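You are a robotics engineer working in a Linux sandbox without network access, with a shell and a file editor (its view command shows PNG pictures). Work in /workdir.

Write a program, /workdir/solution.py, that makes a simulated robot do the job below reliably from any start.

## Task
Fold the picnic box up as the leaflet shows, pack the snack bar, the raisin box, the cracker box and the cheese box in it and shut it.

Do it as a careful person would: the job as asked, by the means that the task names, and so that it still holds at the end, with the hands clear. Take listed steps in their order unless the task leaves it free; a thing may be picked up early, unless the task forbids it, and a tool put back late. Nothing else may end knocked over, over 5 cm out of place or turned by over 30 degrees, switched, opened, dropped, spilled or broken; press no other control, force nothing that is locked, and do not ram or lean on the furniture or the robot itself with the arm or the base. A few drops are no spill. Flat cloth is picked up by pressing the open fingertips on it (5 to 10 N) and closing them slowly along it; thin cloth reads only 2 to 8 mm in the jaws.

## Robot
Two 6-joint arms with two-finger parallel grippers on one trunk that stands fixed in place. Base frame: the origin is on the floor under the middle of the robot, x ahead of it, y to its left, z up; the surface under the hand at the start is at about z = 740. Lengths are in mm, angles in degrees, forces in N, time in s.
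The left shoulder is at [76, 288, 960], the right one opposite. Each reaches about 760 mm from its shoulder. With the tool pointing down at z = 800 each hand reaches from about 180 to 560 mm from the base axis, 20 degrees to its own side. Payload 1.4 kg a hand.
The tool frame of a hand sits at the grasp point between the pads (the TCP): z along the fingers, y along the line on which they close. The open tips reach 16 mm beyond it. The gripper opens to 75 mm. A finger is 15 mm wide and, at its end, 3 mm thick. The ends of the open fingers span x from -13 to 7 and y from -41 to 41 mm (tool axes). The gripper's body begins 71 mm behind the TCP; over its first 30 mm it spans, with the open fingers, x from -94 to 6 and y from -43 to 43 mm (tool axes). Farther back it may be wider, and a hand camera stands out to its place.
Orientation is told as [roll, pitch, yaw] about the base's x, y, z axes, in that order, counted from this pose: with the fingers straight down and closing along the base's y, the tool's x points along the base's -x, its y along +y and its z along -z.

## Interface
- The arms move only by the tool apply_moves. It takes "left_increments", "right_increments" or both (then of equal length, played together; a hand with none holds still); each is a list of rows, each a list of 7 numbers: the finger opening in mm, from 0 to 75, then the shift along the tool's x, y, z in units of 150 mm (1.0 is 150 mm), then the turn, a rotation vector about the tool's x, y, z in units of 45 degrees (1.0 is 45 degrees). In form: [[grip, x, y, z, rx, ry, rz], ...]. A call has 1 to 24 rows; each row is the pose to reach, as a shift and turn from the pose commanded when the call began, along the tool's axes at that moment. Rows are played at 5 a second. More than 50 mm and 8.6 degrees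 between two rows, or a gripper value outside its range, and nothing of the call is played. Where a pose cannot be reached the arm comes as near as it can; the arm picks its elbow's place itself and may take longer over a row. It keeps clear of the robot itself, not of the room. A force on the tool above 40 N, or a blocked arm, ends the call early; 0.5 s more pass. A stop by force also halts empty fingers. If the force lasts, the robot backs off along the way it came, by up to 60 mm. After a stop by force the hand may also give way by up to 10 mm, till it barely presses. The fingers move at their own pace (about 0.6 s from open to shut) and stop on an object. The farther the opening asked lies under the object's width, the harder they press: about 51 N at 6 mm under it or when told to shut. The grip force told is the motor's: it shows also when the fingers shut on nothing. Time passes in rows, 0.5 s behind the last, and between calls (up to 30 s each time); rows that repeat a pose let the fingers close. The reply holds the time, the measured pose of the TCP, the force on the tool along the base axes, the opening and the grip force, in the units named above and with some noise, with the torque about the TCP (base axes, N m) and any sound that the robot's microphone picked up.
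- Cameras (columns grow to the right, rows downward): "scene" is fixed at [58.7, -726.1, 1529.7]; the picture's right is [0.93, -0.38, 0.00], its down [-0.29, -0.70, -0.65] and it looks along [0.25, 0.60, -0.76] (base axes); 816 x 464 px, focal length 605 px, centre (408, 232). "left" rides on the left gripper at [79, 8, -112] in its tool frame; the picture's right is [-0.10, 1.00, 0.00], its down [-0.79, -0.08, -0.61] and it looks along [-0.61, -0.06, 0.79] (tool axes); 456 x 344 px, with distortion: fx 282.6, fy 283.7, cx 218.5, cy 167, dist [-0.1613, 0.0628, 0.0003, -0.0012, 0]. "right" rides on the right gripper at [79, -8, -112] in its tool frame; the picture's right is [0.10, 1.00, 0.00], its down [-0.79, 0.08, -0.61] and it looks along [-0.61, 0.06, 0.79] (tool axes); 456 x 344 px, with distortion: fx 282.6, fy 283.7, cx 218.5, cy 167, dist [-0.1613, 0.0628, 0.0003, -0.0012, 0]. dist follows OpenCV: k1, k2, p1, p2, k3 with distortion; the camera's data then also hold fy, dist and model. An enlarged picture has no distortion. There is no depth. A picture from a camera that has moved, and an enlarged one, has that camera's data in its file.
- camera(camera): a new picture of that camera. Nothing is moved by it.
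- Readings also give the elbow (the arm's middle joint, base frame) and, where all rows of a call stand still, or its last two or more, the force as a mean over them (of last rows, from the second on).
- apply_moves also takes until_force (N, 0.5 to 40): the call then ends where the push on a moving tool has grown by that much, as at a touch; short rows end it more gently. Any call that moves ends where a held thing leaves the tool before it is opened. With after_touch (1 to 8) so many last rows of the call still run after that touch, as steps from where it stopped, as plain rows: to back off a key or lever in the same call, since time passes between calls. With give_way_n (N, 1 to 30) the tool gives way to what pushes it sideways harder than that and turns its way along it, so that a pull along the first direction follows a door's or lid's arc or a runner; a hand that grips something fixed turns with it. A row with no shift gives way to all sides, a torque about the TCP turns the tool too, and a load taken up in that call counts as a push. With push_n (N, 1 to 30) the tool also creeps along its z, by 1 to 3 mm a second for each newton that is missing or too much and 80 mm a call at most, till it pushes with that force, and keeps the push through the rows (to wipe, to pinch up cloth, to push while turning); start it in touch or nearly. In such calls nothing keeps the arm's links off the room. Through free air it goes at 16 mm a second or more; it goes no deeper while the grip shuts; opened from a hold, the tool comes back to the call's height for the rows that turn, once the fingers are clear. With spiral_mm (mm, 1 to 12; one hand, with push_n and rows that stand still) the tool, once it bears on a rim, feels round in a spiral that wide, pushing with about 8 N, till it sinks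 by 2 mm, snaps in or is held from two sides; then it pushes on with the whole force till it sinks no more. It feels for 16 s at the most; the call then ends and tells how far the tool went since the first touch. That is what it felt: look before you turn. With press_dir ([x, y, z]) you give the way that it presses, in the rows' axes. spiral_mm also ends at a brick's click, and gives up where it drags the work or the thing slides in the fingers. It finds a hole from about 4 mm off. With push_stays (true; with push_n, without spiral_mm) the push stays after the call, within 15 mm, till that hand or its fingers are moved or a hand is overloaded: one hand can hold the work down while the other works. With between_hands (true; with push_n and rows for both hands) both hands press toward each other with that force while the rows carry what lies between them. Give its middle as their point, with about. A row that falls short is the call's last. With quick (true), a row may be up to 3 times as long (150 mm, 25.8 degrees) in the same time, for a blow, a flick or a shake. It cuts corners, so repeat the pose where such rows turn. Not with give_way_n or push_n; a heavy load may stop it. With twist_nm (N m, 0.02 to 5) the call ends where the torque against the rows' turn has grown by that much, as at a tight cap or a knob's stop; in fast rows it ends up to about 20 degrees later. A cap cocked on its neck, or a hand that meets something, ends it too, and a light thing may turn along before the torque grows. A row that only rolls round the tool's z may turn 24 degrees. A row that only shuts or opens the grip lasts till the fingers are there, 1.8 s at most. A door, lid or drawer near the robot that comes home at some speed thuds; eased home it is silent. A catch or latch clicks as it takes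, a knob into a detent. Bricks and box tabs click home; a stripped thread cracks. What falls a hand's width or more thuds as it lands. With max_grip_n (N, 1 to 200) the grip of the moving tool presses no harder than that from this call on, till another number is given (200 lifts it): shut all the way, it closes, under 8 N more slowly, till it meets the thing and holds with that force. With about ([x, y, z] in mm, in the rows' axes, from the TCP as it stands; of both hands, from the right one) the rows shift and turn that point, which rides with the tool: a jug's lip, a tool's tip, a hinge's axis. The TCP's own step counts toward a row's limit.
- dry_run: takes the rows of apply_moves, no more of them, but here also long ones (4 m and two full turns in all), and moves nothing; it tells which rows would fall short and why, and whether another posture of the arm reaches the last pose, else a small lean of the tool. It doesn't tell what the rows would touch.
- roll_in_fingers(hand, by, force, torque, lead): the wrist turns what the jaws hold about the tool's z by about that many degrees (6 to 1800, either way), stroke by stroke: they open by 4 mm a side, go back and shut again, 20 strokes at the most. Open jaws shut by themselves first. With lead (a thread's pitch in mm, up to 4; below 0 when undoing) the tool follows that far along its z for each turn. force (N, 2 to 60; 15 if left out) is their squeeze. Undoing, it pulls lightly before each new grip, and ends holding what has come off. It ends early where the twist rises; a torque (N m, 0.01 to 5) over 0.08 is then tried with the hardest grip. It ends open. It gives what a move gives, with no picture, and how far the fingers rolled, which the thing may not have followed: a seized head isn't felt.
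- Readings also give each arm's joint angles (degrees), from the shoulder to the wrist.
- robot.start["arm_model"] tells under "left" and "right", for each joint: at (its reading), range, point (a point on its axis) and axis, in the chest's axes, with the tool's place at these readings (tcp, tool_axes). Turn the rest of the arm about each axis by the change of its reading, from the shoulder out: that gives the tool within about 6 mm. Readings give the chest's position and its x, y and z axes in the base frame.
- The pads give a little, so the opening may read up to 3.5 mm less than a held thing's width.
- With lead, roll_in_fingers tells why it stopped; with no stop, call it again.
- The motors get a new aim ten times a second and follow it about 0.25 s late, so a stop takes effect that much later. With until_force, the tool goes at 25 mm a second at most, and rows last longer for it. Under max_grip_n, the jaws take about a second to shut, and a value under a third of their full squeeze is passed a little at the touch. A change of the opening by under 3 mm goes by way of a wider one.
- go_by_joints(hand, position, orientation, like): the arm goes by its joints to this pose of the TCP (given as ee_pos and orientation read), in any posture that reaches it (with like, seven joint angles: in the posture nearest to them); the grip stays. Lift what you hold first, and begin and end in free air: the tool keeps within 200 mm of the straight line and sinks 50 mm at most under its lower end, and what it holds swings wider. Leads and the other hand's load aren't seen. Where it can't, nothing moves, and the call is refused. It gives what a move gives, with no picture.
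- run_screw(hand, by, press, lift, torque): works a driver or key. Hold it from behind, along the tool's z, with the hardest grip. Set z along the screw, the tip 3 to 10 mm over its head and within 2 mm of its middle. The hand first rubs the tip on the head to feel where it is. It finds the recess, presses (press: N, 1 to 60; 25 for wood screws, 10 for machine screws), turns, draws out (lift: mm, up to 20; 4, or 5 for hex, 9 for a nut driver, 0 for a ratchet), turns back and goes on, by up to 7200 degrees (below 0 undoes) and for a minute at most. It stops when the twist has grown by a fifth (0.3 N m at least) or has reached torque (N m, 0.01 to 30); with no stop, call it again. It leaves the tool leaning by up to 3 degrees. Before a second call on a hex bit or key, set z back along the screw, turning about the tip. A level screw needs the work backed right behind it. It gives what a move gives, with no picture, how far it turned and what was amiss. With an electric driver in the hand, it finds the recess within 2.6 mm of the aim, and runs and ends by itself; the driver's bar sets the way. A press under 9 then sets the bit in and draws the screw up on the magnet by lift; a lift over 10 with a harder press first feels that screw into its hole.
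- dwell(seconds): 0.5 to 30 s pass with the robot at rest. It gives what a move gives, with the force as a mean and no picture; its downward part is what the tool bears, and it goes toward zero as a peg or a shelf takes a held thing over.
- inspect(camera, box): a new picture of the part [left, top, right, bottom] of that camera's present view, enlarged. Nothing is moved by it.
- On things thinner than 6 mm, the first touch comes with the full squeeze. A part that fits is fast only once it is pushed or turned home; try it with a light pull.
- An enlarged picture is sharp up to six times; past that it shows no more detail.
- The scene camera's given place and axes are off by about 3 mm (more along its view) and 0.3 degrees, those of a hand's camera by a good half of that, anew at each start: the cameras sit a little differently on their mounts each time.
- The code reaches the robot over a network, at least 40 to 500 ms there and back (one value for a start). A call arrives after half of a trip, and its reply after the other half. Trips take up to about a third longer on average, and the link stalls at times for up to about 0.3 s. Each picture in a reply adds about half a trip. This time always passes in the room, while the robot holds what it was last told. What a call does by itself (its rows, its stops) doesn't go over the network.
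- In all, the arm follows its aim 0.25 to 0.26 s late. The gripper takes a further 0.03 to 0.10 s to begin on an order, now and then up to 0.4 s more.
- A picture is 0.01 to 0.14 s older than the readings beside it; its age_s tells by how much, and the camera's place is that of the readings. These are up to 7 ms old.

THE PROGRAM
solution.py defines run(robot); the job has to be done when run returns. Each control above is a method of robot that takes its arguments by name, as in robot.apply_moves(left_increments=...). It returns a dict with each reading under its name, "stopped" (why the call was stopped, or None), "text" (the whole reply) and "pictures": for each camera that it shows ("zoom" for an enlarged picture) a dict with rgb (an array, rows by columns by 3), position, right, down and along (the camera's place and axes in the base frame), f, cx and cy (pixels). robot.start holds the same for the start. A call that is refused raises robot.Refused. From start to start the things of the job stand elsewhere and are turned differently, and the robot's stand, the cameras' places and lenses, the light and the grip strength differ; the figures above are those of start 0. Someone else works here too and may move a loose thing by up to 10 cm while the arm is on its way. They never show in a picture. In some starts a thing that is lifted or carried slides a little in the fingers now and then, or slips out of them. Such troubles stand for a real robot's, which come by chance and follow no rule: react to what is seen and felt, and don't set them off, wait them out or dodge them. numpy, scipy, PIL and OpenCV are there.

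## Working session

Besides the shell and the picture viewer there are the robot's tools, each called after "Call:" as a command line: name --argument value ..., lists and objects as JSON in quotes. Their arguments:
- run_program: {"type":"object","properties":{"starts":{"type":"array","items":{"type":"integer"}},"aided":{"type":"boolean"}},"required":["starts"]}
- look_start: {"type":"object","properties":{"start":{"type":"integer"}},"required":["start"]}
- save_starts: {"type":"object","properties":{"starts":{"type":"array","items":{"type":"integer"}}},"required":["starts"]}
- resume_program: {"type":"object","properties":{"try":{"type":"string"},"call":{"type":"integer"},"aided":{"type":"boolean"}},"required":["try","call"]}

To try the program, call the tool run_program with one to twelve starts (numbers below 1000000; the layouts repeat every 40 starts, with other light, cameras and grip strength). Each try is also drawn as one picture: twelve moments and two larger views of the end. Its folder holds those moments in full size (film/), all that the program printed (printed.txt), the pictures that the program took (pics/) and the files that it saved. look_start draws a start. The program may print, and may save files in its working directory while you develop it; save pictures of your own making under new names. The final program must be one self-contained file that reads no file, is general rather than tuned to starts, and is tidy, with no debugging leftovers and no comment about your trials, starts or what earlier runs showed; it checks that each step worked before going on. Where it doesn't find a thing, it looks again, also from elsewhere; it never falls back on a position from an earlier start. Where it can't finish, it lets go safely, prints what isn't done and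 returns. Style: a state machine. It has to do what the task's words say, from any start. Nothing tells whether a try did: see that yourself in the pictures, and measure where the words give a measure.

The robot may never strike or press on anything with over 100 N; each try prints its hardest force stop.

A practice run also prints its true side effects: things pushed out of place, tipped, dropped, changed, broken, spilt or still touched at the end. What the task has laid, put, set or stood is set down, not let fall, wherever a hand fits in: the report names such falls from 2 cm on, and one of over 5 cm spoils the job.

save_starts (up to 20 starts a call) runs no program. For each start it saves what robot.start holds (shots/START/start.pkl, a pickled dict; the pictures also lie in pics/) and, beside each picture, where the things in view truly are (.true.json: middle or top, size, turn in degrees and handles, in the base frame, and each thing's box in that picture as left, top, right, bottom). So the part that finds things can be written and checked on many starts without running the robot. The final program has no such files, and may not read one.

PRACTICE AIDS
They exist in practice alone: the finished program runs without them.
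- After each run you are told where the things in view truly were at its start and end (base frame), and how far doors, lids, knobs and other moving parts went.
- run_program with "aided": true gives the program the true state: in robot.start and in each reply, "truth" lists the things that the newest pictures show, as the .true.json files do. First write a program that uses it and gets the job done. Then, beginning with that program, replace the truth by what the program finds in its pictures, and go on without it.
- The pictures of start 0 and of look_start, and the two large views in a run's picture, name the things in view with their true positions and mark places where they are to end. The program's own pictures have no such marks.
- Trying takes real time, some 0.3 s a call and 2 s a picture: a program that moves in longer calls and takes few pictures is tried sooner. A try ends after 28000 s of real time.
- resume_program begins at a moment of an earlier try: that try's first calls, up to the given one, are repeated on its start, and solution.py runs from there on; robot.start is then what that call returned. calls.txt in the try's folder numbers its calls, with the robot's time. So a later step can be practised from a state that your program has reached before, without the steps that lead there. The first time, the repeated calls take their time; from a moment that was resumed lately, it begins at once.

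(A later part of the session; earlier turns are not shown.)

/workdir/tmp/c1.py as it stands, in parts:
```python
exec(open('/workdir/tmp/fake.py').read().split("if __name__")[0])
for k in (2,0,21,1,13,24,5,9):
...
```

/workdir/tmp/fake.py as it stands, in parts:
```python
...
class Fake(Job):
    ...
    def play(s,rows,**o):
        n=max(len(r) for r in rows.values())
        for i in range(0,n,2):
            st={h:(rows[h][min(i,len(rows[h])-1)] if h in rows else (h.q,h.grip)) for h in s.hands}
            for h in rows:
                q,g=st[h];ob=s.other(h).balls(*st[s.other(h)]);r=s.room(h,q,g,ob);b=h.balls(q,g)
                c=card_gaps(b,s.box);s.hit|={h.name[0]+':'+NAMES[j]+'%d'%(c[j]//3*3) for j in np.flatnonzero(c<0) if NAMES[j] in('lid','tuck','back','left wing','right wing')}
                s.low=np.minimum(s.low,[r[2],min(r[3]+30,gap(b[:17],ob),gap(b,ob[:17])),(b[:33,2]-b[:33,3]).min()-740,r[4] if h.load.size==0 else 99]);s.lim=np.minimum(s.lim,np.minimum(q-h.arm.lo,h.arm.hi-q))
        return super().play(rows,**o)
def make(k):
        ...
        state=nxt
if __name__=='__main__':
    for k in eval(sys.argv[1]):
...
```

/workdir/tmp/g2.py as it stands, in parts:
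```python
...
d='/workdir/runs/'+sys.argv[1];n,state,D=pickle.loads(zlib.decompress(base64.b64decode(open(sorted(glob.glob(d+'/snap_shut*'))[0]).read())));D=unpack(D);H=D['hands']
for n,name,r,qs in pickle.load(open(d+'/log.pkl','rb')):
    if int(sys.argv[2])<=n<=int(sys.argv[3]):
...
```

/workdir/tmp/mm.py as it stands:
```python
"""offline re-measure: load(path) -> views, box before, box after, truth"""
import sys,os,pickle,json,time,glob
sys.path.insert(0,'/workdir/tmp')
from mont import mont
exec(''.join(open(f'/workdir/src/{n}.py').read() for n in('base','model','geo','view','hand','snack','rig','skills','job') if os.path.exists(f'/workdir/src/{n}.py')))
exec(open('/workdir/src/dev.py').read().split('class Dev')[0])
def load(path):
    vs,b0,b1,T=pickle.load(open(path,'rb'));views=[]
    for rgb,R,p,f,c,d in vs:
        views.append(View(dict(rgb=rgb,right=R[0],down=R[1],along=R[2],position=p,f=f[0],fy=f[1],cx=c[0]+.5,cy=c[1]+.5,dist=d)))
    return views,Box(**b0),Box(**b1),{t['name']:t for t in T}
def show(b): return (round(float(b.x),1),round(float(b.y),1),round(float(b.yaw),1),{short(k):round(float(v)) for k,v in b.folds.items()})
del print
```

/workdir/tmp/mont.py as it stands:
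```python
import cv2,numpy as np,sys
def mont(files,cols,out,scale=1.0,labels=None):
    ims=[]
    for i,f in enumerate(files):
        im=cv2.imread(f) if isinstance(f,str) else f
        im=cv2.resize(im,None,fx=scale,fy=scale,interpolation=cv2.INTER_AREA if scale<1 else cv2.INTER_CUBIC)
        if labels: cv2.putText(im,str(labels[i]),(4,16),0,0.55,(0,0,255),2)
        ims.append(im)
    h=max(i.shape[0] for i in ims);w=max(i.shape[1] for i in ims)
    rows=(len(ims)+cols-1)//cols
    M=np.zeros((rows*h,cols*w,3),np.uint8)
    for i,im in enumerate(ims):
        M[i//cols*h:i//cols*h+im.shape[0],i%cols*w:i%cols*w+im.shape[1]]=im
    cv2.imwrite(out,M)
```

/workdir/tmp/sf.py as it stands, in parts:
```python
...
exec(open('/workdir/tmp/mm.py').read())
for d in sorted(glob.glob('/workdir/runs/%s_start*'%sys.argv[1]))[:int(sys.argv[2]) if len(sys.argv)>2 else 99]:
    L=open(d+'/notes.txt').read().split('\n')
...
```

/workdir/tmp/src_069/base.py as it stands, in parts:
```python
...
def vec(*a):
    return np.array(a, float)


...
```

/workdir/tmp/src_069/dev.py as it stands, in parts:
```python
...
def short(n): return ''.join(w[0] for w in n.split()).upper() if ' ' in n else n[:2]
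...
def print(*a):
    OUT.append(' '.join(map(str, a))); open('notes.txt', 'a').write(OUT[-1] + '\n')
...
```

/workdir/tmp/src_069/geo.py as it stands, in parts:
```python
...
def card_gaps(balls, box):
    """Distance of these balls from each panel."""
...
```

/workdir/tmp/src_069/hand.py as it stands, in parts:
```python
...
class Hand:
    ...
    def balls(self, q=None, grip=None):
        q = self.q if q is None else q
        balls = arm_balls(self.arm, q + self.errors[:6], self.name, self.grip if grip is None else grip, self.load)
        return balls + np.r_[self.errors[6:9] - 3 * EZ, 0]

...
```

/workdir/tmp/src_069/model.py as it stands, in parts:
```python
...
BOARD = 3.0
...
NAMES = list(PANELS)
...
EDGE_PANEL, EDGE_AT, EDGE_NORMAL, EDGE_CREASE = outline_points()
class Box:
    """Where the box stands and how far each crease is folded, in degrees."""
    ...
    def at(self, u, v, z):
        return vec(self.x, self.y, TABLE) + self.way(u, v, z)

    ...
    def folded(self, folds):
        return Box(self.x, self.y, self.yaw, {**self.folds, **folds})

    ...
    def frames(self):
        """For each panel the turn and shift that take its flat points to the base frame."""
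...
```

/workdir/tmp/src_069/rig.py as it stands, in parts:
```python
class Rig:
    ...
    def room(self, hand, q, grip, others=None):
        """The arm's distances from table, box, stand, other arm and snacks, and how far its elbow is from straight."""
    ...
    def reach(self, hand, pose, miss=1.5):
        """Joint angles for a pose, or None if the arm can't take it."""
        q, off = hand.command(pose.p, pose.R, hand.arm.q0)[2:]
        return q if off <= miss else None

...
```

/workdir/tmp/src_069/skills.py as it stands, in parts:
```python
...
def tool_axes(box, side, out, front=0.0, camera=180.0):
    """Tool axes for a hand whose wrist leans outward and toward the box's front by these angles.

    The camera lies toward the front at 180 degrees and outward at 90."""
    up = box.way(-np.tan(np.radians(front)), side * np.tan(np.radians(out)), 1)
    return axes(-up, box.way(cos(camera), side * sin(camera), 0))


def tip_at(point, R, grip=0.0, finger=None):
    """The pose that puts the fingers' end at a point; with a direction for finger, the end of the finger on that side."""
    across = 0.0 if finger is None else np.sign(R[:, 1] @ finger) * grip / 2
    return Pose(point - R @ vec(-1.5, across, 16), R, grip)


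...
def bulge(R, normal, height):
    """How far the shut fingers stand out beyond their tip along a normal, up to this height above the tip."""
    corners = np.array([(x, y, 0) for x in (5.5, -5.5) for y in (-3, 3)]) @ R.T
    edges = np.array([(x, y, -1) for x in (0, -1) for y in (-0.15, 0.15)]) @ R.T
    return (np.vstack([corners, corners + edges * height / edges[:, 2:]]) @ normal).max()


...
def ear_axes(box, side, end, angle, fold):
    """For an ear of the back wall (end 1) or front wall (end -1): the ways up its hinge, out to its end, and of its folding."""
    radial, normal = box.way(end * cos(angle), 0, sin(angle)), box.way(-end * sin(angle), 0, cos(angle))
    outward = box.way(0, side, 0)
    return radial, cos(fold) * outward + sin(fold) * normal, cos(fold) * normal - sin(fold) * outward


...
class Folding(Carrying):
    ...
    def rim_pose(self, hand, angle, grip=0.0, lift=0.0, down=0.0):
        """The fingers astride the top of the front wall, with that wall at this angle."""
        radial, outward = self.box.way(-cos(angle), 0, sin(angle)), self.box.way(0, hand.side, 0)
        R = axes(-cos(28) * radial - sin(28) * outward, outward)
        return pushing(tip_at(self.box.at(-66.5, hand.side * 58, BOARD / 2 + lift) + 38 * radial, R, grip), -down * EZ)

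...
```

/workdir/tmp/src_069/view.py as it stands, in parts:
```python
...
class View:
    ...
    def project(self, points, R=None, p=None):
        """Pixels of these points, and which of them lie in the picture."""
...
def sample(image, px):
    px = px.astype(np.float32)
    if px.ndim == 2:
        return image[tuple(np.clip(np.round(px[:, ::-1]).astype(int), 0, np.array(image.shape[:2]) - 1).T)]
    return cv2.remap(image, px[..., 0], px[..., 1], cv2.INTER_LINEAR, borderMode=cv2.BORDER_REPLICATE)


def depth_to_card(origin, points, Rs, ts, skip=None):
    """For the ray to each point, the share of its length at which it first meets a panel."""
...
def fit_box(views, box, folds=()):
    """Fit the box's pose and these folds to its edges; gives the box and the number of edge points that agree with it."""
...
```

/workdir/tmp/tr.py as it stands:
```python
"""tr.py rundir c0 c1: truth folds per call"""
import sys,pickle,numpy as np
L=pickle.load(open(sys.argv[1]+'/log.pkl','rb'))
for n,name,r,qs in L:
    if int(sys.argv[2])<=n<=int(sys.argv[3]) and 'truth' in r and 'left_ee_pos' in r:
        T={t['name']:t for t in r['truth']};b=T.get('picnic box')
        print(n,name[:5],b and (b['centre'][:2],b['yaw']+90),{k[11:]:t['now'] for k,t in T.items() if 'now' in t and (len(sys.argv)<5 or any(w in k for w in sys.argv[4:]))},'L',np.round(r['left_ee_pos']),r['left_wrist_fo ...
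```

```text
truly, at the start (base frame, mm): picnic box middle [441.0, -29.0, 741.0], turned -83.0 degrees; snack bar middle [507.0, 279.0, 750.0], turned -23.0 degrees; picnic box inside top [445.0, -28.0, 743.0], turned -83.0 degrees; raisin box middle [566.0, 200.0, 768.0], turned 122.0 degrees; cracker box middle [572.0, -292.0, 768.0], turned 125.0 degrees; cheese box middle [366.0, -306.0, 765.0], turned 180.0 degrees; picnic box left front ear middle [329.0, 93.0, 741.0], turned to -0.0 degrees (shut 90.0, open 0.0); picnic box right front ear middle [362.0, -175.0, 741.0], turned to -0.0 degrees (shut 90.0, open 0.0); picnic box left outer wall middle [424.0, 110.0, 741.0], turned to 0.0 degrees (shut 90.0, open 0.0); picnic box left wall top middle [420.0, 145.0, 741.0], turned to 0.0 degrees (shut 90.0, open 0.0); picnic box right outer wall middle [459.0, -168.0, 741.0], turned to 0.0 degrees (shut 90.0, open 0.0); picnic box right wall top middle [463.0, -202.0, 741.0], turned to 0.0 degrees (shut 90.0, open 0.0); picnic box left inner wall middle [416.0, 179.0, 741.0], turned to 0.0 degrees (shut 90.0, open 0.0); picnic box front wall middle [344.0, -41.0, 741.0], turned to 0.0 degrees (shut 90.0, open 0.0); picnic box right inner wall middle [467.0, -236.0, 741.0], turned to 0.0 degrees (shut 90.0, open 0.0); picnic box left back ear middle [521.0, 117.0, 741.0], turned to 0.0 degrees (shut 90.0, open 0.0)
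truly, at the end (base frame, mm): picnic box middle [411.0, 5.0, 741.0], turned -84.0 degrees; picnic box left wall top middle [401.0, 110.0, 804.0], turned to 91.4 degrees (shut 90.0, open 0.0); picnic box right wall top middle [422.0, -100.0, 804.0], turned to 91.9 degrees (shut 90.0, open 0.0); picnic box right front ear middle [383.0, -103.0, 774.0], turned to 89.6 degrees (shut 90.0, open 0.0); picnic box left outer wall middle [400.0, 113.0, 773.0], turned to 89.6 degrees (shut 90.0, open 0.0); picnic box left front ear middle [362.0, 106.0, 774.0], turned to 89.6 degrees (shut 90.0, open 0.0); picnic box right outer wall middle [422.0, -103.0, 773.0], turned to 89.6 degrees (shut 90.0, open 0.0); picnic box left lid wing middle [401.0, 102.0, 779.0], turned to 89.8 degrees (shut 90.0, open 0.0); picnic box right lid wing middle [421.0, -91.0, 779.0], turned to 90.0 degrees (shut 90.0, open 0.0); picnic box left inner wall middle [401.0, 106.0, 773.0], turned to 87.9 degrees (shut 90.0, open 0.0); picnic box right inner wall middle [422.0, -96.0, 773.0], turned to 87.5 degrees (shut 90.0, open 0.0); picnic box lid middle [412.0, 5.0, 802.0], turned to 90.9 degrees (shut 90.0, open 0.0); picnic box front wall middle [343.0, -2.0, 773.0], turned to 85.8 degrees (shut 90.0, open 0.0); picnic box tuck flap middle [348.0, -1.0, 772.0], turned to 88.7 degrees (shut 90.0, open 0.0); picnic box back wall middle [477.0, 12.0, 773.0], turned to 91.2 degrees (shut 90.0, open 0.0)
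truly, parts that move: picnic box left front ear turns from 90 (shut) to 0 (open) degrees: -0 at the start, -0 to 151.2 on the way, 89.6 at the end; picnic box right front ear turns from 90 (shut) to 0 (open) degrees: -0 at the start, -22.6 to 153.4 on the way, 89.6 at the end; picnic box left outer wall turns from 90 (shut) to 0 (open) degrees: 0 at the start, -0.2 to 90.3 on the way, 89.6 at the end; picnic box left wall top turns from 90 (shut) to 0 (open) degrees: 0 at the start, 0 to 98.1 on the way, 91.4 at the end; picnic box right outer wall turns from 90 (shut) to 0 (open) degrees: 0 at the start, -0.9 to 90.4 on the way, 89.6 at the end; picnic box right wall top turns from 90 (shut) to 0 (open) degrees: 0 at the start, 0 to 98.6 on the way, 91.9 at the end; picnic box left inner wall turns from 90 (shut) to 0 (open) degrees: 0 at the start, 0 to 111.9 on the way, 87.9 at the end; picnic box front wall turns from 90 (shut) to 0 (open) degrees: 0 at the start, 0 to 126.2 on the way, 85.8 at the end
Trying to find the blank: the pictures of the blank disagree.
Trying to find the blank: the pictures of the blank disagree.
425 end tip [-60, -168, 136] d [-1, 1, -2] a 0 F [1, 1, 1] H 1 | 411 5 6 LT91 RT92 RFE90 LO90 LFE90 RO90 LW90 RW90 LI88 RI88

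start 58: the program ran to its end; ended at 857 s after 376 calls; force stops 1, the hardest at 40 N; side effects: none; picture: runs/069_start58/film.png
truly, at the start (base frame, mm): picnic box middle [419.0, 0.0, 741.0], turned -98.0 degrees; snack bar middle [451.0, 364.0, 750.0], turned 50.0 degrees; picnic box inside top [423.0, 0.0, 743.0], turned -98.0 degrees; raisin box middle [295.0, 215.0, 768.0], turned 164.0 degrees; cracker box middle [252.0, -293.0, 768.0], turned 170.0 degrees; cheese box middle [387.0, -369.0, 765.0], turned 30.0 degrees; picnic box right wall top middle [396.0, -173.0, 741.0], turned to 0.0 degrees (shut 90.0, open 0.0); picnic box right inner wall middle [391.0, -207.0, 741.0], turned to 0.0 degrees (shut 90.0, open 0.0); picnic box right outer wall middle [400.0, -138.0, 741.0], turned to 0.0 degrees (shut 90.0, open 0.0); picnic box right front ear middle [305.0, -120.0, 741.0], turned to -0.0 degrees (shut 90.0, open 0.0); picnic box right back ear middle [497.0, -146.0, 741.0], turned to 0.0 degrees (shut 90.0, open 0.0); picnic box left front ear middle [342.0, 147.0, 741.0], turned to -0.0 degrees (shut 90.0, open 0.0); picnic box front wall middle [323.0, 14.0, 741.0], turned to 0.0 degrees (shut 90.0, open 0.0); picnic box left outer wall middle [438.0, 139.0, 741.0], turned to 0.0 degrees (shut 90.0, open 0.0); picnic box left wall top middle [443.0, 174.0, 741.0], turned to 0.0 degrees (shut 90.0, open 0.0); picnic box left inner wall middle [448.0, 208.0, 741.0], turned to 0.0 degrees (shut 90.0, open 0.0)
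truly, at the end (base frame, mm): picnic box middle [402.0, -2.0, 741.0], turned -94.0 degrees; picnic box right wall top middle [395.0, -107.0, 805.0], turned to 87.3 degrees (shut 90.0, open 0.0); picnic box left wall top middle [409.0, 103.0, 805.0], turned to 87.1 degrees (shut 90.0, open 0.0); picnic box left front ear middle [370.0, 105.0, 774.0], turned to 89.6 degrees (shut 90.0, open 0.0); picnic box right front ear middle [356.0, -105.0, 774.0], turned to 89.6 degrees (shut 90.0, open 0.0); picnic box right outer wall middle [394.0, -111.0, 773.0], turned to 89.6 degrees (shut 90.0, open 0.0); picnic box left outer wall middle [409.0, 106.0, 773.0], turned to 89.6 degrees (shut 90.0, open 0.0); picnic box right lid wing middle [395.0, -99.0, 779.0], turned to 90.9 degrees (shut 90.0, open 0.0); picnic box right inner wall middle [395.0, -104.0, 774.0], turned to 92.1 degrees (shut 90.0, open 0.0); picnic box left lid wing middle [408.0, 94.0, 779.0], turned to 91.9 degrees (shut 90.0, open 0.0); picnic box left inner wall middle [408.0, 99.0, 774.0], turned to 92.3 degrees (shut 90.0, open 0.0); picnic box lid middle [402.0, -2.0, 802.0], turned to 90.8 degrees (shut 90.0, open 0.0); picnic box front wall middle [333.0, 2.0, 773.0], turned to 86.2 degrees (shut 90.0, open 0.0); picnic box tuck flap middle [338.0, 2.0, 772.0], turned to 88.7 degrees (shut 90.0, open 0.0); picnic box back wall middle [467.0, -7.0, 773.0], turned to 91.2 degrees (shut 90.0, open 0.0)
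truly, parts that move: picnic box right wall top turns from 90 (shut) to 0 (open) degrees: 0 at the start, 0 to 98.2 on the way, 87.3 at the end; picnic box right inner wall turns from 90 (shut) to 0 (open) degrees: 0 at the start, 0 to 108.9 on the way, 92.1 at the end; picnic box right outer wall turns from 90 (shut) to 0 (open) degrees: 0 at the start, -0.1 to 90.4 on the way, 89.6 at the end; picnic box right front ear turns from 90 (shut) to 0 (open) degrees: -0 at the start, -0 to 150.6 on the way, 89.6 at the end; picnic box right back ear turns from 90 (shut) to 0 (open) degrees: 0 at the start, -39 to 139.1 on the way, 89.6 at the end; picnic box left front ear turns from 90 (shut) to 0 (open) degrees: -0 at the start, -22.5 to 154.8 on the way, 89.6 at the end; picnic box front wall turns from 90 (shut) to 0 (open) degrees: 0 at the start, 0 to 125.7 on the way, 86.2 at the end; picnic box left outer wall turns from 90 (shut) to 0 (open) degrees: 0 at the start, -0.1 to 90.4 on the way, 89.6 at the end
Trying to roll over the right side wall: a move was cut short, stopped in row 2 (right hand): the force on the tool passed its limit at 40 N (the readings are from after the stop); the commanded pose is now the measured one.
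376 end tip [-27, -175, 139] d [-2, 3, 1] a 0 F [2, 0, 0] H 0 | 402 -2 -4 RT87 LT87 LFE90 RFE90 RO90 LO90 RW91 RI92 LW92 LI92
```

```bash
cd /workdir
for s in 50 55; do echo "--- $s"; awk '/== left_ears/,0' runs/069_start$s/notes.txt | cut -c1-170 | grep -E "creased|measure|under|upright|Trying|==" | head -24 | grep -vE "^==.*right"; done
```

```text
--- 50
== left_ears 143 t 296.5
151 creased tip [-46, 72, 39] d [-7, -3, -2] a 1 F [1, 1, -1] H 9 | 401 0 -4 LFE155 fr84 LBE-20 ba84
156 creased tip [45, 71, 46] d [3, -2, 6] a 1 F [0, 1, 2] H 12 | 404 -8 -6 LBE128 fr84 LFE89 ba83
159 measure 113 est 409.1 -10.3 -6.6 {'LFE': 92, 'LBE': 93} mis 0.014 | 404 -8 -6 fr84 LFE89 ba83 RBE-8
169 creased tip [-44, -73, 41] d [-5, 2, 1] a 1 F [1, 0, 0] H 16 | 405 -7 -6 RFE150 LFE88 fr84 LBE73 RBE-8
174 creased tip [49, -71, 46] d [7, 2, 5] a 1 F [-1, -1, 2] H 15 | 407 -6 -6 RBE143 LFE88 fr83 RFE86 ba82
177 measure 95 est 410.2 -13.2 -5.7 {'RFE': 87, 'RBE': 120} mis 0.0 | 407 -7 -6 LFE88 fr83 LBE73 RFE86 ba82
179 measure 143 est 409.2 -10.6 -5.6 {} mis 0.004 | 407 -7 -6 LFE88 fr83 LBE73 ba82
182 under tip [-20, -227, 26] d [2, -2, -2] a 0 F [-1, -1, -1] H 19 | 406 -7 -5 RI6 LFE88 fr83 RT6 RO10 LBE73 RFE86 RBE82
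184 upright tip [-22, -113, 110] d [0, 0, 1] a 0 F [-3, -1, 0] H 16 | 406 -7 -5 RI6 LFE88 RT7 fr84 RFE88 RO83 RBE88 LBE73
187 measure 93 est 409.8 -16.8 -5.1 {'RO': 41} mis 0.004 | 406 -8 -5 LFE88 fr84 LBE73 RFE86 RO38
193 upright tip [-21, -111, 111] d [1, 1, 1] a 0 F [0, -1, 0] H 19 | 407 -8 -5 RI3 LFE88 RT4 fr88 RFE89 RO86 RBE89 LBE73
208 measure 322 est 410.6 -15.5 -5.3 {'ba': 88, 'RO': 87} mis 0.013 | 407 -12 -5 LFE88 RT94 RFE90 RO90 LBE73
== left_side 208 t 453.8
213 measure 113 est 413.5 -14.9 -5.0 {} mis 0.002 | 409 -12 -5 fr88 RT94 RI86 RO90 RBE90 ba88
216 under tip [-21, 227, 26] d [1, 2, -2] a 0 F [2, 2, -1] H 19 | 409 -11 -5 LI6 fr88 LT6 RT94 RI86 RO90 LO10 RBE90 LFE88 LBE73
218 upright tip [-24, 111, 110] d [-2, -2, 1] a 1 F [4, 0, -2] H 13 | 409 -11 -5 fr88 RI86 RT94 RO90 LFE88 LBE73 RBE90 LO5 LT28
221 measure 123 est 414.1 -12.9 -5.0 {'LO': 12} mis 0.019 | 409 -11 -5 fr88 RI86 RT94 RO90 RBE90 LFE88 LT28 ba85
Trying to roll over the left side wall: it does not come off the table.
== recover 221 t 480.6
231 measure 411 est 417.4 -10.6 -4.3 {'LO': 4, 'LT': 36, 'LI': -7} mis 0.011 | 412 -8 -5 LFE88 RT93 LT28 RFE90 LO5 RO90 LBE73
== left_side 231 t 495.3
--- 55
== left_ears 136 t 282.0
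144 creased tip [-47, 73, 40] d [-8, -1, -1] a 1 F [2, 0, -1] H 12 | 400 -3 -3 LFE153 fr84 LBE-20 ba83
149 creased tip [45, 71, 46] d [3, -2, 6] a 1 F [-2, 0, 2] H 12 | 404 -10 -6 LBE128 fr84 LFE88 ba83
152 measure 112 est 406.6 -11.2 -5.9 {'LFE': 93, 'LBE': 92} mis 0.011 | 404 -10 -6 fr84 LFE88 ba83 RBE-10
162 creased tip [-46, -73, 40] d [-7, 2, 0] a 1 F [2, 0, 0] H 8 | 401 -11 -6 RFE152 LFE88 fr84 LBE73 RBE-10
167 creased tip [48, -70, 46] d [6, 2, 6] a 1 F [0, -1, 1] H 9 | 402 -10 -5 RBE143 LFE87 fr84 RFE87 ba83 LBE72
170 measure 131 est 403.0 -13.1 -4.6 {'RFE': 132, 'RBE': 121} mis 0.001 | 402 -10 -5 LFE87 fr84 LBE72 RFE87 RBE82
172 measure 155 est 404.7 -11.3 -4.8 {} mis 0.002 | 402 -10 -5 LFE87 fr84 LBE72 ba83
175 under tip [-22, -226, 27] d [0, -1, -1] a 0 F [1, -1, -2] H 10 | 398 -9 -4 RI6 LFE87 fr84 RT6 RO11 LBE72 RFE87 RBE82
177 upright tip [-23, -111, 111] d [-1, 2, 1] a 0 F [-2, 0, 0] H 6 | 398 -8 -4 RI6 LFE87 RT7 fr84 RFE88 RO84 RBE88 LBE72
180 measure 130 est 399.9 -13.1 -3.8 {'RO': 41} mis 0.001 | 398 -8 -4 LFE87 fr84 LBE72 RFE87 RO38
186 upright tip [-23, -110, 111] d [-1, 3, 1] a 0 F [2, -1, 0] H 10 | 398 -8 -4 RI3 LFE87 RT4 fr87 RFE89 RO87 RBE89 LBE72
201 measure 292 est 400.3 -7.8 -4.3 {'ba': 87, 'RO': 87} mis 0.005 | 398 -7 -4 LFE87 RT93 RFE90 LBE72 RO90
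== left_side 201 t 438.9
206 measure 92 est 400.5 -8.5 -4.2 {} mis 0.015 | 398 -7 -4 RFE90 fr87 RT93 RI86 RO90 RBE90 ba87
209 under tip [-20, 228, 25] d [2, 2, -3] a 1 F [1, 0, -1] H 17 | 397 -9 -4 LI5 RFE90 fr88 LT6 RT93 RI86 RO90 LO10 RBE90 LFE87
211 upright tip [-22, 110, 113] d [0, -2, 3] a 1 F [0, 0, 0] H 16 | 398 -9 -4 RFE90 fr88 RT93 RI87 RO90 LFE87 LBE73 RBE90 LO5
214 measure 124 est 401.4 -8.0 -4.9 {'LO': 8} mis 0.014 | 398 -9 -4 RFE90 fr88 RT93 RI87 RO90 RBE90 LFE87 LT26
Trying to roll over the left side wall: it does not come off the table.
== recover 214 t 465.0
224 measure 519 est 403.3 -8.3 -4.4 {'LO': 4, 'LT': 35, 'LI': -9} mis 0.004 | 399 -7 -5 LFE87 RT93 LT26 RFE90 LO5 RO90 LBE73
== left_side 224 t 480.0
```

```bash
cd /workdir && cat > tmp/ears.py <<'EOF'
"""ears.py RUN: box pose and ear angles per call of the ear states"""
import sys,pickle,glob,re,numpy as np
for d in sorted(glob.glob('/workdir/runs/%s_start*'%sys.argv[1])):
    L=open(d+'/notes.txt').read().split('\n');log={n:r for n,_,r,_ in pickle.load(open(d+'/log.pkl','rb'))};out=[];on=False
    for l in L:
        if l.startswith('=='): on='ears' in l
        if on and ' creased' in l:
            n=int(l.split()[0]);T=lambda k:{t['name']:t for t in log[k]['truth']}
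            a,b=T(n-2).get('picnic box'),T(n).get('picnic box')
            tip=eval(l[l.index('tip ')+4:l.index(' d ')]);e=('L' if tip[1]>0 else 'R')+('B' if tip[0]>0 else 'F')+'E'
            m=re.search(e+r'(-?\d+)',l);nm='picnic box %s %s ear'%('left' if tip[1]>0 else 'right','back' if tip[0]>0 else 'front')
            e0=T(n-2).get(nm,{}).get('now')
            out.append('%s %s>%s d%s'%(e,None if e0 is None else round(e0),m and m[1],(round(b['centre'][0]-a['centre'][0]),round(b['centre'][1]-a['centre'][1]),round(b['yaw']-a['yaw'])) if a and b else ''))
        if on and ' measure' in l: out.append('est'+l[l.index('{'):l.index('}')+1].replace("'",'').replace(' ',''))
    print(d[-2:],' '.join(out).replace(', ',','))
EOF
python3 tmp/ears.py 069
```

```text
40 
44 LFE 1>152 d(0,0,0) LBE -8>143 d(-1,0,1) est{LFE:131,LBE:87} RFE 45>154 d(0,0,0) RBE -17>137 d(0,0,0) est{RFE:84,RBE:40} est{RFE:121,RBE:66}
46 LFE 1>152 d(0,0,0) LBE -8>139 d(-1,0,1) est{LFE:133,LBE:85} RFE 44>152 d(0,0,0) RBE -17>135 d(0,0,-1) est{RFE:79,RBE:118}
47 LFE 1>153 d(0,0,0) LBE -9>142 d(0,1,1) est{LFE:130,LBE:87} RFE 43>151 d(0,0,0) RBE -16>121 d(0,0,0) est{RFE:80,RBE:26} RBE 68>136 d(0,0,0) est{RFE:77,RBE:84}
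48 LFE 1>150 d(0,0,0) LBE -8>143 d(-1,0,0) est{LFE:131,LBE:85} RFE 44>156 d(0,0,0) RBE -16>136 d(0,0,0) est{RFE:81,RBE:118}
50 LFE 45>155 d(0,0,0) LBE -20>128 d(-3,3,3) est{LFE:92,LBE:93} RFE 1>150 d(0,0,0) RBE -8>143 d(1,0,0) est{RFE:87,RBE:120}
51 LFE 1>157 d(0,0,0) LBE -8>144 d(-2,1,1) est{LFE:131,LBE:83} RFE 45>152 d(0,0,0) RBE -18>130 d(-1,-3,-1) est{RFE:85,RBE:114}
52 LFE 44>154 d(0,0,0) LBE -20>133 d(-4,4,3) est{LFE:87,LBE:39} est{LFE:124,LBE:70} RFE 1>154 d(0,0,0) RBE -8>143 d(0,0,0) est{RFE:96,RBE:109}
54 LFE 1>155 d(0,0,0) LBE -8>142 d(-1,1,0) est{LFE:133,LBE:85} RFE 48>152 d(0,0,0) RBE -16>139 d(0,0,0) est{RFE:86,RBE:20} est{RFE:118,RBE:59} est{RFE:118,RBE:62}
55 LFE 45>153 d(0,0,0) LBE -20>128 d(-4,5,3) est{LFE:93,LBE:92} RFE 1>152 d(0,0,0) RBE -10>143 d(0,0,0) est{RFE:132,RBE:121}
56 LFE 1>151 d(0,0,0) LBE -10>140 d(0,0,0) est{LFE:129,LBE:96} RFE -4>153 d(0,0,0) RBE -8>137 d(0,-1,0) est{RFE:90,RBE:95}
58 LFE -4>155 d(0,0,0) LBE -20>135 d(-5,6,4) est{LFE:86,LBE:89} RFE 1>151 d(0,0,0) RBE -10>139 d(0,0,0) est{RFE:131,RBE:115}
```

```bash
cd /workdir && python3 - <<'EOF'
exec(open('/workdir/tmp/mm.py').read())
ims=[]
for f in ('069_start50/m159','069_start50/m177','069_start54/m172','069_start47/m173'):
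    d=f.split('/')[0]
    L=[l for l in open('runs/'+d+'/notes.txt') if ' measure' in l and ('BE\':' in l and 'FE\':' in l and "'fr'" not in l)]
    n=int(f[-3:]) if 'start50' in f else int(L[1].split()[0])
    v=load('runs/%s/m%03d.pkl'%(d,n))[0][0];ims.append(v.rgb[:,:,::-1]);print(d,n)
cv2.imwrite('tmp/a.png',cv2.resize(np.vstack([np.hstack(ims[:2]),np.hstack(ims[2:])]),None,fx=1.3,fy=1.3))
EOF
python3 tmp/tr.py 069_start50 151 157 "left back ear,back wall,left lid wing" 2>&1 | tail -8
```

```text
069_start50 159
069_start50 177
069_start54 172
069_start47 174
Traceback (most recent call last):
  File "/workdir/tmp/tr.py", line 3, in <module>
    L=pickle.load(open(sys.argv[1]+'/log.pkl','rb'))
                  ~~~~^^^^^^^^^^^^^^^^^^^^^^^^^^^^^
FileNotFoundError: [Errno 2] No such file or directory: '069_start50/log.pkl'
```

View /workdir/tmp/a.png

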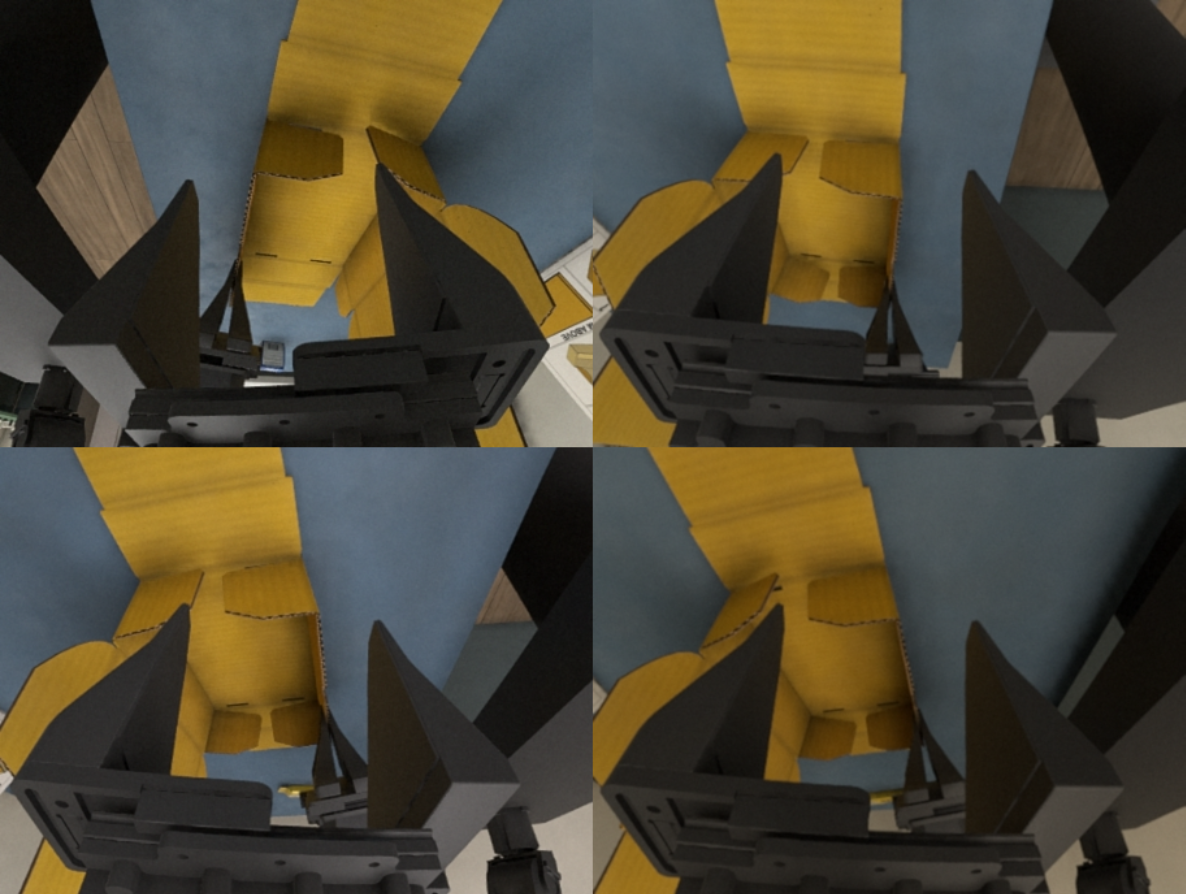

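```bash
cd /workdir && python3 tmp/tr.py runs/069_start50 151 157 "left back ear,back wall,left lid wing" 2>&1 | tail -8 | cut -c1-220; cat tmp/tr.py | head -12
```

```text
151 dwell ([401.0, 0.0], -4.0) {} L [359.  85. 787.] [1.9, 1.0, -1.0] R [315. -51. 805.] [-1.5, -0.7, 9.2]
152 apply ([401.0, 0.0], -4.0) {} L [369. 180. 831.] [-3.3, -0.6, -0.6] R [315. -51. 805.] [-0.5, -1.1, 9.8]
153 apply ([401.0, 0.0], -4.0) {} L [538. 177. 793.] [-0.5, -0.8, 2.1] R [315. -51. 805.] [-1.8, -0.4, 8.5]
154 apply ([407.0, -11.0], -9.0) {} L [535. 137. 775.] [3.4, 7.2, 1.8] R [315. -53. 804.] [-1.9, -3.5, 12.7]
155 apply ([404.0, -8.0], -6.0) {} L [450.  83. 783.] [-0.2, 1.6, 1.8] R [314. -53. 804.] [-1.5, -1.8, 11.8]
156 dwell ([404.0, -8.0], -6.0) {} L [450.  83. 783.] [-0.5, 1.5, 2.1] R [314. -53. 804.] [-0.7, -2.2, 12.4]
157 apply ([404.0, -8.0], -6.0) {} L [445. 184. 814.] [2.1, -0.7, -2.5] R [314. -53. 804.] [-1.0, -2.7, 12.1]
"""tr.py rundir c0 c1: truth folds per call"""
import sys,pickle,numpy as np
L=pickle.load(open(sys.argv[1]+'/log.pkl','rb'))
for n,name,r,qs in L:
    if int(sys.argv[2])<=n<=int(sys.argv[3]) and 'truth' in r and 'left_ee_pos' in r:
        T={t['name']:t for t in r['truth']};b=T.get('picnic box')
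        print(n,name[:5],b and (b['centre'][:2],b['yaw']+90),{k[11:]:t['now'] for k,t in T.items() if 'now' in t and (len(sys.argv)<5 or any(w in k for w in sys.argv[4:]))},'L',np.round(r['left_ee_pos']),r['left_wrist_force'],'R',np.round(r['right_ee_pos']),r['right_wrist_force'])
```

```bash
cd /workdir && cat > tmp/e5.py <<'EOF'
exec(open('/workdir/tmp/fake.py').read().split("if __name__")[0])
J=make(36);J.box=Box(412,0,0,{'back':84,'front':84,'left front ear':88});h=J.hands[0];o=J.hands[1]
o.q=J.reach(o,J.rim_pose(o,84));o.grip=0
def pose(angle,lean,clear=0,along_=43):
    R=tool_axes(J.box,1,*lean);radial,along,normal=ear_axes(J.box,1,1,84,angle)
    point=J.box.at(66.5,105,1.5)+36*radial+along_*along
    return tip_at(point-(bulge(R,normal,13 if angle>=0 else 19)+1.5+clear)*normal,R),bulge(R,normal,19)
def rep(angle,lean,clear=0):
    p,b=pose(angle,lean,clear);q=J.reach(h,p,3)
    if q is None: return None
    c=card_gaps(h.balls(q,0),J.box);r=J.room(h,q,0)
    return dict(wing=round(c[NAMES.index('left wing')]),lid=round(min(c[NAMES.index('lid')],c[NAMES.index('back')])),fe=round(c[NAMES.index('left front ear')]),table=round((h.balls(q,0)[:33,2]-h.balls(q,0)[:33,3]).min()-740),stand=round(r[2]),arm=round(r[3]),bulge=round(b),lim=np.minimum(q-h.arm.lo,h.arm.hi-q).round().astype(int).tolist())
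for a,cl,leans in ((-24,10,[(55,28,88),(55,15,130),(50,10,150),(50,0,180),(55,15,170)]),(-10,0,[(55,28,88),(55,20,130),(50,15,150)]),(0,0,[(55,28,88),(55,25,120),(52,20,140)]),(20,0,[(53,27,87),(53,27,110),(53,25,130)]),(40,0,[(52,27,85),(52,27,105),(52,27,120)]),(60,0,[(50,26,84),(50,26,100)]),(144,0,[(47,28,75)]),(156,0,[(47,28,75),(45,31,75)])):
    for l in leans: print(a,l,rep(a,l,cl))
EOF
python3 tmp/e5.py
```

```text
-24 (55, 28, 88) {'wing': -8, 'lid': 26, 'fe': 82, 'table': 36, 'stand': 246, 'arm': 173, 'bulge': 31, 'lim': [154, 72, 65, 77, 38, 34]}
-24 (55, 15, 130) {'wing': 28, 'lid': 56, 'fe': 120, 'table': 35, 'stand': 232, 'arm': 236, 'bulge': 22, 'lim': [150, 60, 75, 63, 33, 96]}
-24 (50, 10, 150) {'wing': 25, 'lid': 55, 'fe': 126, 'table': 62, 'stand': 225, 'arm': 235, 'bulge': 20, 'lim': [150, 57, 67, 53, 37, 109]}
-24 (50, 0, 180) {'wing': 41, 'lid': 54, 'fe': 124, 'table': 60, 'stand': 203, 'arm': 242, 'bulge': 20, 'lim': [149, 46, 48, 33, 36, 111]}
-24 (55, 15, 170) {'wing': 36, 'lid': 59, 'fe': 110, 'table': 51, 'stand': 221, 'arm': 241, 'bulge': 28, 'lim': [148, 55, 69, 60, 33, 106]}
-10 (55, 28, 88) {'wing': 0, 'lid': 39, 'fe': 81, 'table': 38, 'stand': 227, 'arm': 173, 'bulge': 24, 'lim': [152, 76, 58, 76, 37, 31]}
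-10 (55, 20, 130) {'wing': 30, 'lid': 49, 'fe': 110, 'table': 32, 'stand': 245, 'arm': 232, 'bulge': 20, 'lim': [149, 67, 80, 73, 34, 95]}
-10 (50, 15, 150) {'wing': 31, 'lid': 47, 'fe': 112, 'table': 60, 'stand': 241, 'arm': 229, 'bulge': 16, 'lim': [149, 65, 83, 64, 38, 110]}
0 (55, 28, 88) {'wing': 11, 'lid': 43, 'fe': 75, 'table': 39, 'stand': 214, 'arm': 169, 'bulge': 21, 'lim': [151, 79, 54, 74, 37, 31]}
0 (55, 25, 120) {'wing': 14, 'lid': 46, 'fe': 104, 'table': 23, 'stand': 257, 'arm': 214, 'bulge': 19, 'lim': [149, 73, 68, 84, 35, 82]}
0 (52, 20, 140) {'wing': 30, 'lid': 45, 'fe': 103, 'table': 46, 'stand': 238, 'arm': 224, 'bulge': 16, 'lim': [149, 69, 76, 74, 37, 104]}
20 (53, 27, 87) {'wing': 21, 'lid': 44, 'fe': 66, 'table': 46, 'stand': 203, 'arm': 162, 'bulge': 20, 'lim': [152, 82, 50, 74, 39, 30]}
20 (53, 27, 110) {'wing': 4, 'lid': 42, 'fe': 79, 'table': 28, 'stand': 223, 'arm': 176, 'bulge': 10, 'lim': [151, 81, 55, 79, 39, 65]}
20 (53, 25, 130) {'wing': 16, 'lid': 42, 'fe': 86, 'table': 34, 'stand': 227, 'arm': 212, 'bulge': 10, 'lim': [149, 76, 63, 86, 37, 95]}
40 (52, 27, 85) {'wing': 32, 'lid': 42, 'fe': 58, 'table': 51, 'stand': 185, 'arm': 151, 'bulge': 18, 'lim': [153, 85, 44, 71, 41, 29]}
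40 (52, 27, 105) {'wing': 19, 'lid': 39, 'fe': 63, 'table': 34, 'stand': 203, 'arm': 159, 'bulge': 10, 'lim': [153, 84, 49, 75, 41, 58]}
40 (52, 27, 120) {'wing': 6, 'lid': 37, 'fe': 66, 'table': 31, 'stand': 216, 'arm': 175, 'bulge': 3, 'lim': [152, 82, 53, 77, 40, 82]}
60 (50, 26, 84) {'wing': 38, 'lid': 37, 'fe': 39, 'table': 58, 'stand': 174, 'arm': 133, 'bulge': 13, 'lim': [156, 87, 41, 69, 44, 31]}
60 (50, 26, 100) {'wing': 32, 'lid': 36, 'fe': 44, 'table': 43, 'stand': 189, 'arm': 136, 'bulge': 10, 'lim': [156, 87, 45, 73, 44, 53]}
144 (47, 28, 75) {'wing': 25, 'lid': 18, 'fe': 25, 'table': 72, 'stand': 158, 'arm': 67, 'bulge': 2, 'lim': [148, 85, 42, 61, 56, 33]}
156 (47, 28, 75) {'wing': 21, 'lid': 12, 'fe': 25, 'table': 71, 'stand': 163, 'arm': 66, 'bulge': 4, 'lim': [148, 84, 44, 61, 56, 34]}
156 (45, 31, 75) {'wing': 23, 'lid': 12, 'fe': 21, 'table': 71, 'stand': 154, 'arm': 60, 'bulge': 3, 'lim': [146, 85, 42, 58, 61, 35]}
```

```bash
cd /workdir && cat > tmp/e6.py <<'EOF'
exec(open('/workdir/tmp/mm.py').read())
import re
def edge_strength(view, box, name):
    """How clearly the picture shows a panel's free edges where they would be."""
    Rs, ts = box.frames()
    i = NAMES.index(name)
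    own = (EDGE_PANEL == i) & (np.abs(EDGE_AT[:, 1]) > 112)
    points = np.c_[EDGE_AT[own], np.full(own.sum(), BOARD / 2)] @ Rs[i].T + ts[i]
    px, seen = view.project(points)
    along = view.project(points + np.cross(Rs[i][:, 2], EDGE_NORMAL[own] @ Rs[i][:, :2].T))[0] - px
    normal = np.c_[along[:, 1], -along[:, 0]] / (np.linalg.norm(along, axis=1)[:, None] + 1e-9)
    line = px[:, None] + normal[:, None] * np.arange(-4, 4.1)[:, None]
    seen &= depth_to_card(view.p, points, Rs, ts, i) > 0.98
    seen &= sample(np.maximum(view.card, view.table), line)[:, [0, -1]].min(1) > 0.5
    light = np.log(sample(view.light, line) + 5)
    step = (np.abs(light[:, 2:] - light[:, :-2]) * vec(.6,.85,1,1,1,.85,.6)).max(1)
    return (np.minimum(step, 0.2) - 0.08)[seen].sum()
def find_ear(view, box, name):
    sc={a:edge_strength(view, box.folded({name: a}), name) for a in range(-30, 106, 3)}
    a=max(sc,key=sc.get);return a,sc[a],max(v for k,v in sc.items() if abs(k-a)>15)
if __name__=='__main__':
  for d in sorted(glob.glob('/workdir/runs/%s_start*'%sys.argv[1])):
    L=open(d+'/notes.txt').read().split('\n');out=[]
    log=pickle.load(open(d+'/log.pkl','rb'));known={};at={}
    for n,_,r,_ in log: known.update({t['name'][11:]:t.get('now') for t in r.get('truth',[])});at[n]=dict(known)
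    on=False
    for l in L:
        if l.startswith('=='): on='ears' in l;side=l.split()[1].split('_')[0]
        if on and ' measure' in l:
            n=int(l.split()[0]);views,b0,b1,T=load(d+'/m%03d.pkl'%n)
            b=fit_box(views,b0)[0]
            for e in (' front ear',' back ear'):
                a,s,s2=find_ear(views[0],b,side+e);t=at[n].get(side+e)
                out.append('%s%d/%d(%.1f,%.1f)'%(short(side+e)[:2],a,t,s,s2))
    print(d[-2:],*out)
EOF
python3 tmp/e6.py 069
```

```text
40
44 LF93/86(2.4,0.2) LB87/81(2.8,0.4) RF93/87(1.3,1.3) RB81/77(1.3,0.2) RF87/87(1.7,-0.0) RB81/77(1.3,0.2)
46 LF96/87(2.2,-0.1) LB90/79(2.4,0.3) RF0/87(2.2,1.7) RB81/76(1.6,0.1)
47 LF93/87(2.2,0.3) LB84/80(2.6,0.3) RF-3/85(2.3,1.4) RB75/68(1.5,0.2) RF0/85(2.1,1.3) RB0/78(0.1,0.1)
48 LF90/85(2.4,0.0) LB87/81(2.6,0.7) RF93/89(2.4,1.7) RB81/77(1.5,0.2)
50 LF87/88(2.6,2.0) LB78/72(2.4,0.3) RF90/86(1.8,1.4) RB90/81(1.6,0.1)
51 LF96/90(2.7,0.2) LB90/82(2.9,0.3) RF0/87(2.3,1.4) RB75/74(1.6,0.2)
52 LF0/87(2.6,2.5) LB78/75(2.7,0.2) LF87/87(2.7,0.2) LB78/75(2.8,0.1) RF87/87(2.8,2.3) RB81/81(1.5,0.4)
54 LF96/88(2.5,0.1) LB90/81(2.6,0.7) RF0/86(1.8,1.0) RB84/79(1.3,0.1) RF90/86(2.3,-0.0) RB84/79(1.5,0.1) RF90/86(2.3,-0.1) RB84/79(1.3,0.2)
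55 LF87/87(2.5,0.9) LB75/72(2.4,-0.4) RF90/86(1.2,0.2) RB87/81(1.5,0.3)
56 LF87/86(2.7,0.4) LB84/79(2.7,0.4) RF87/87(2.2,1.5) RB78/77(1.8,0.2)
58 LF90/88(2.4,1.2) LB81/76(2.4,0.1) RF96/86(1.6,0.6) RB87/79(1.8,0.3)
```

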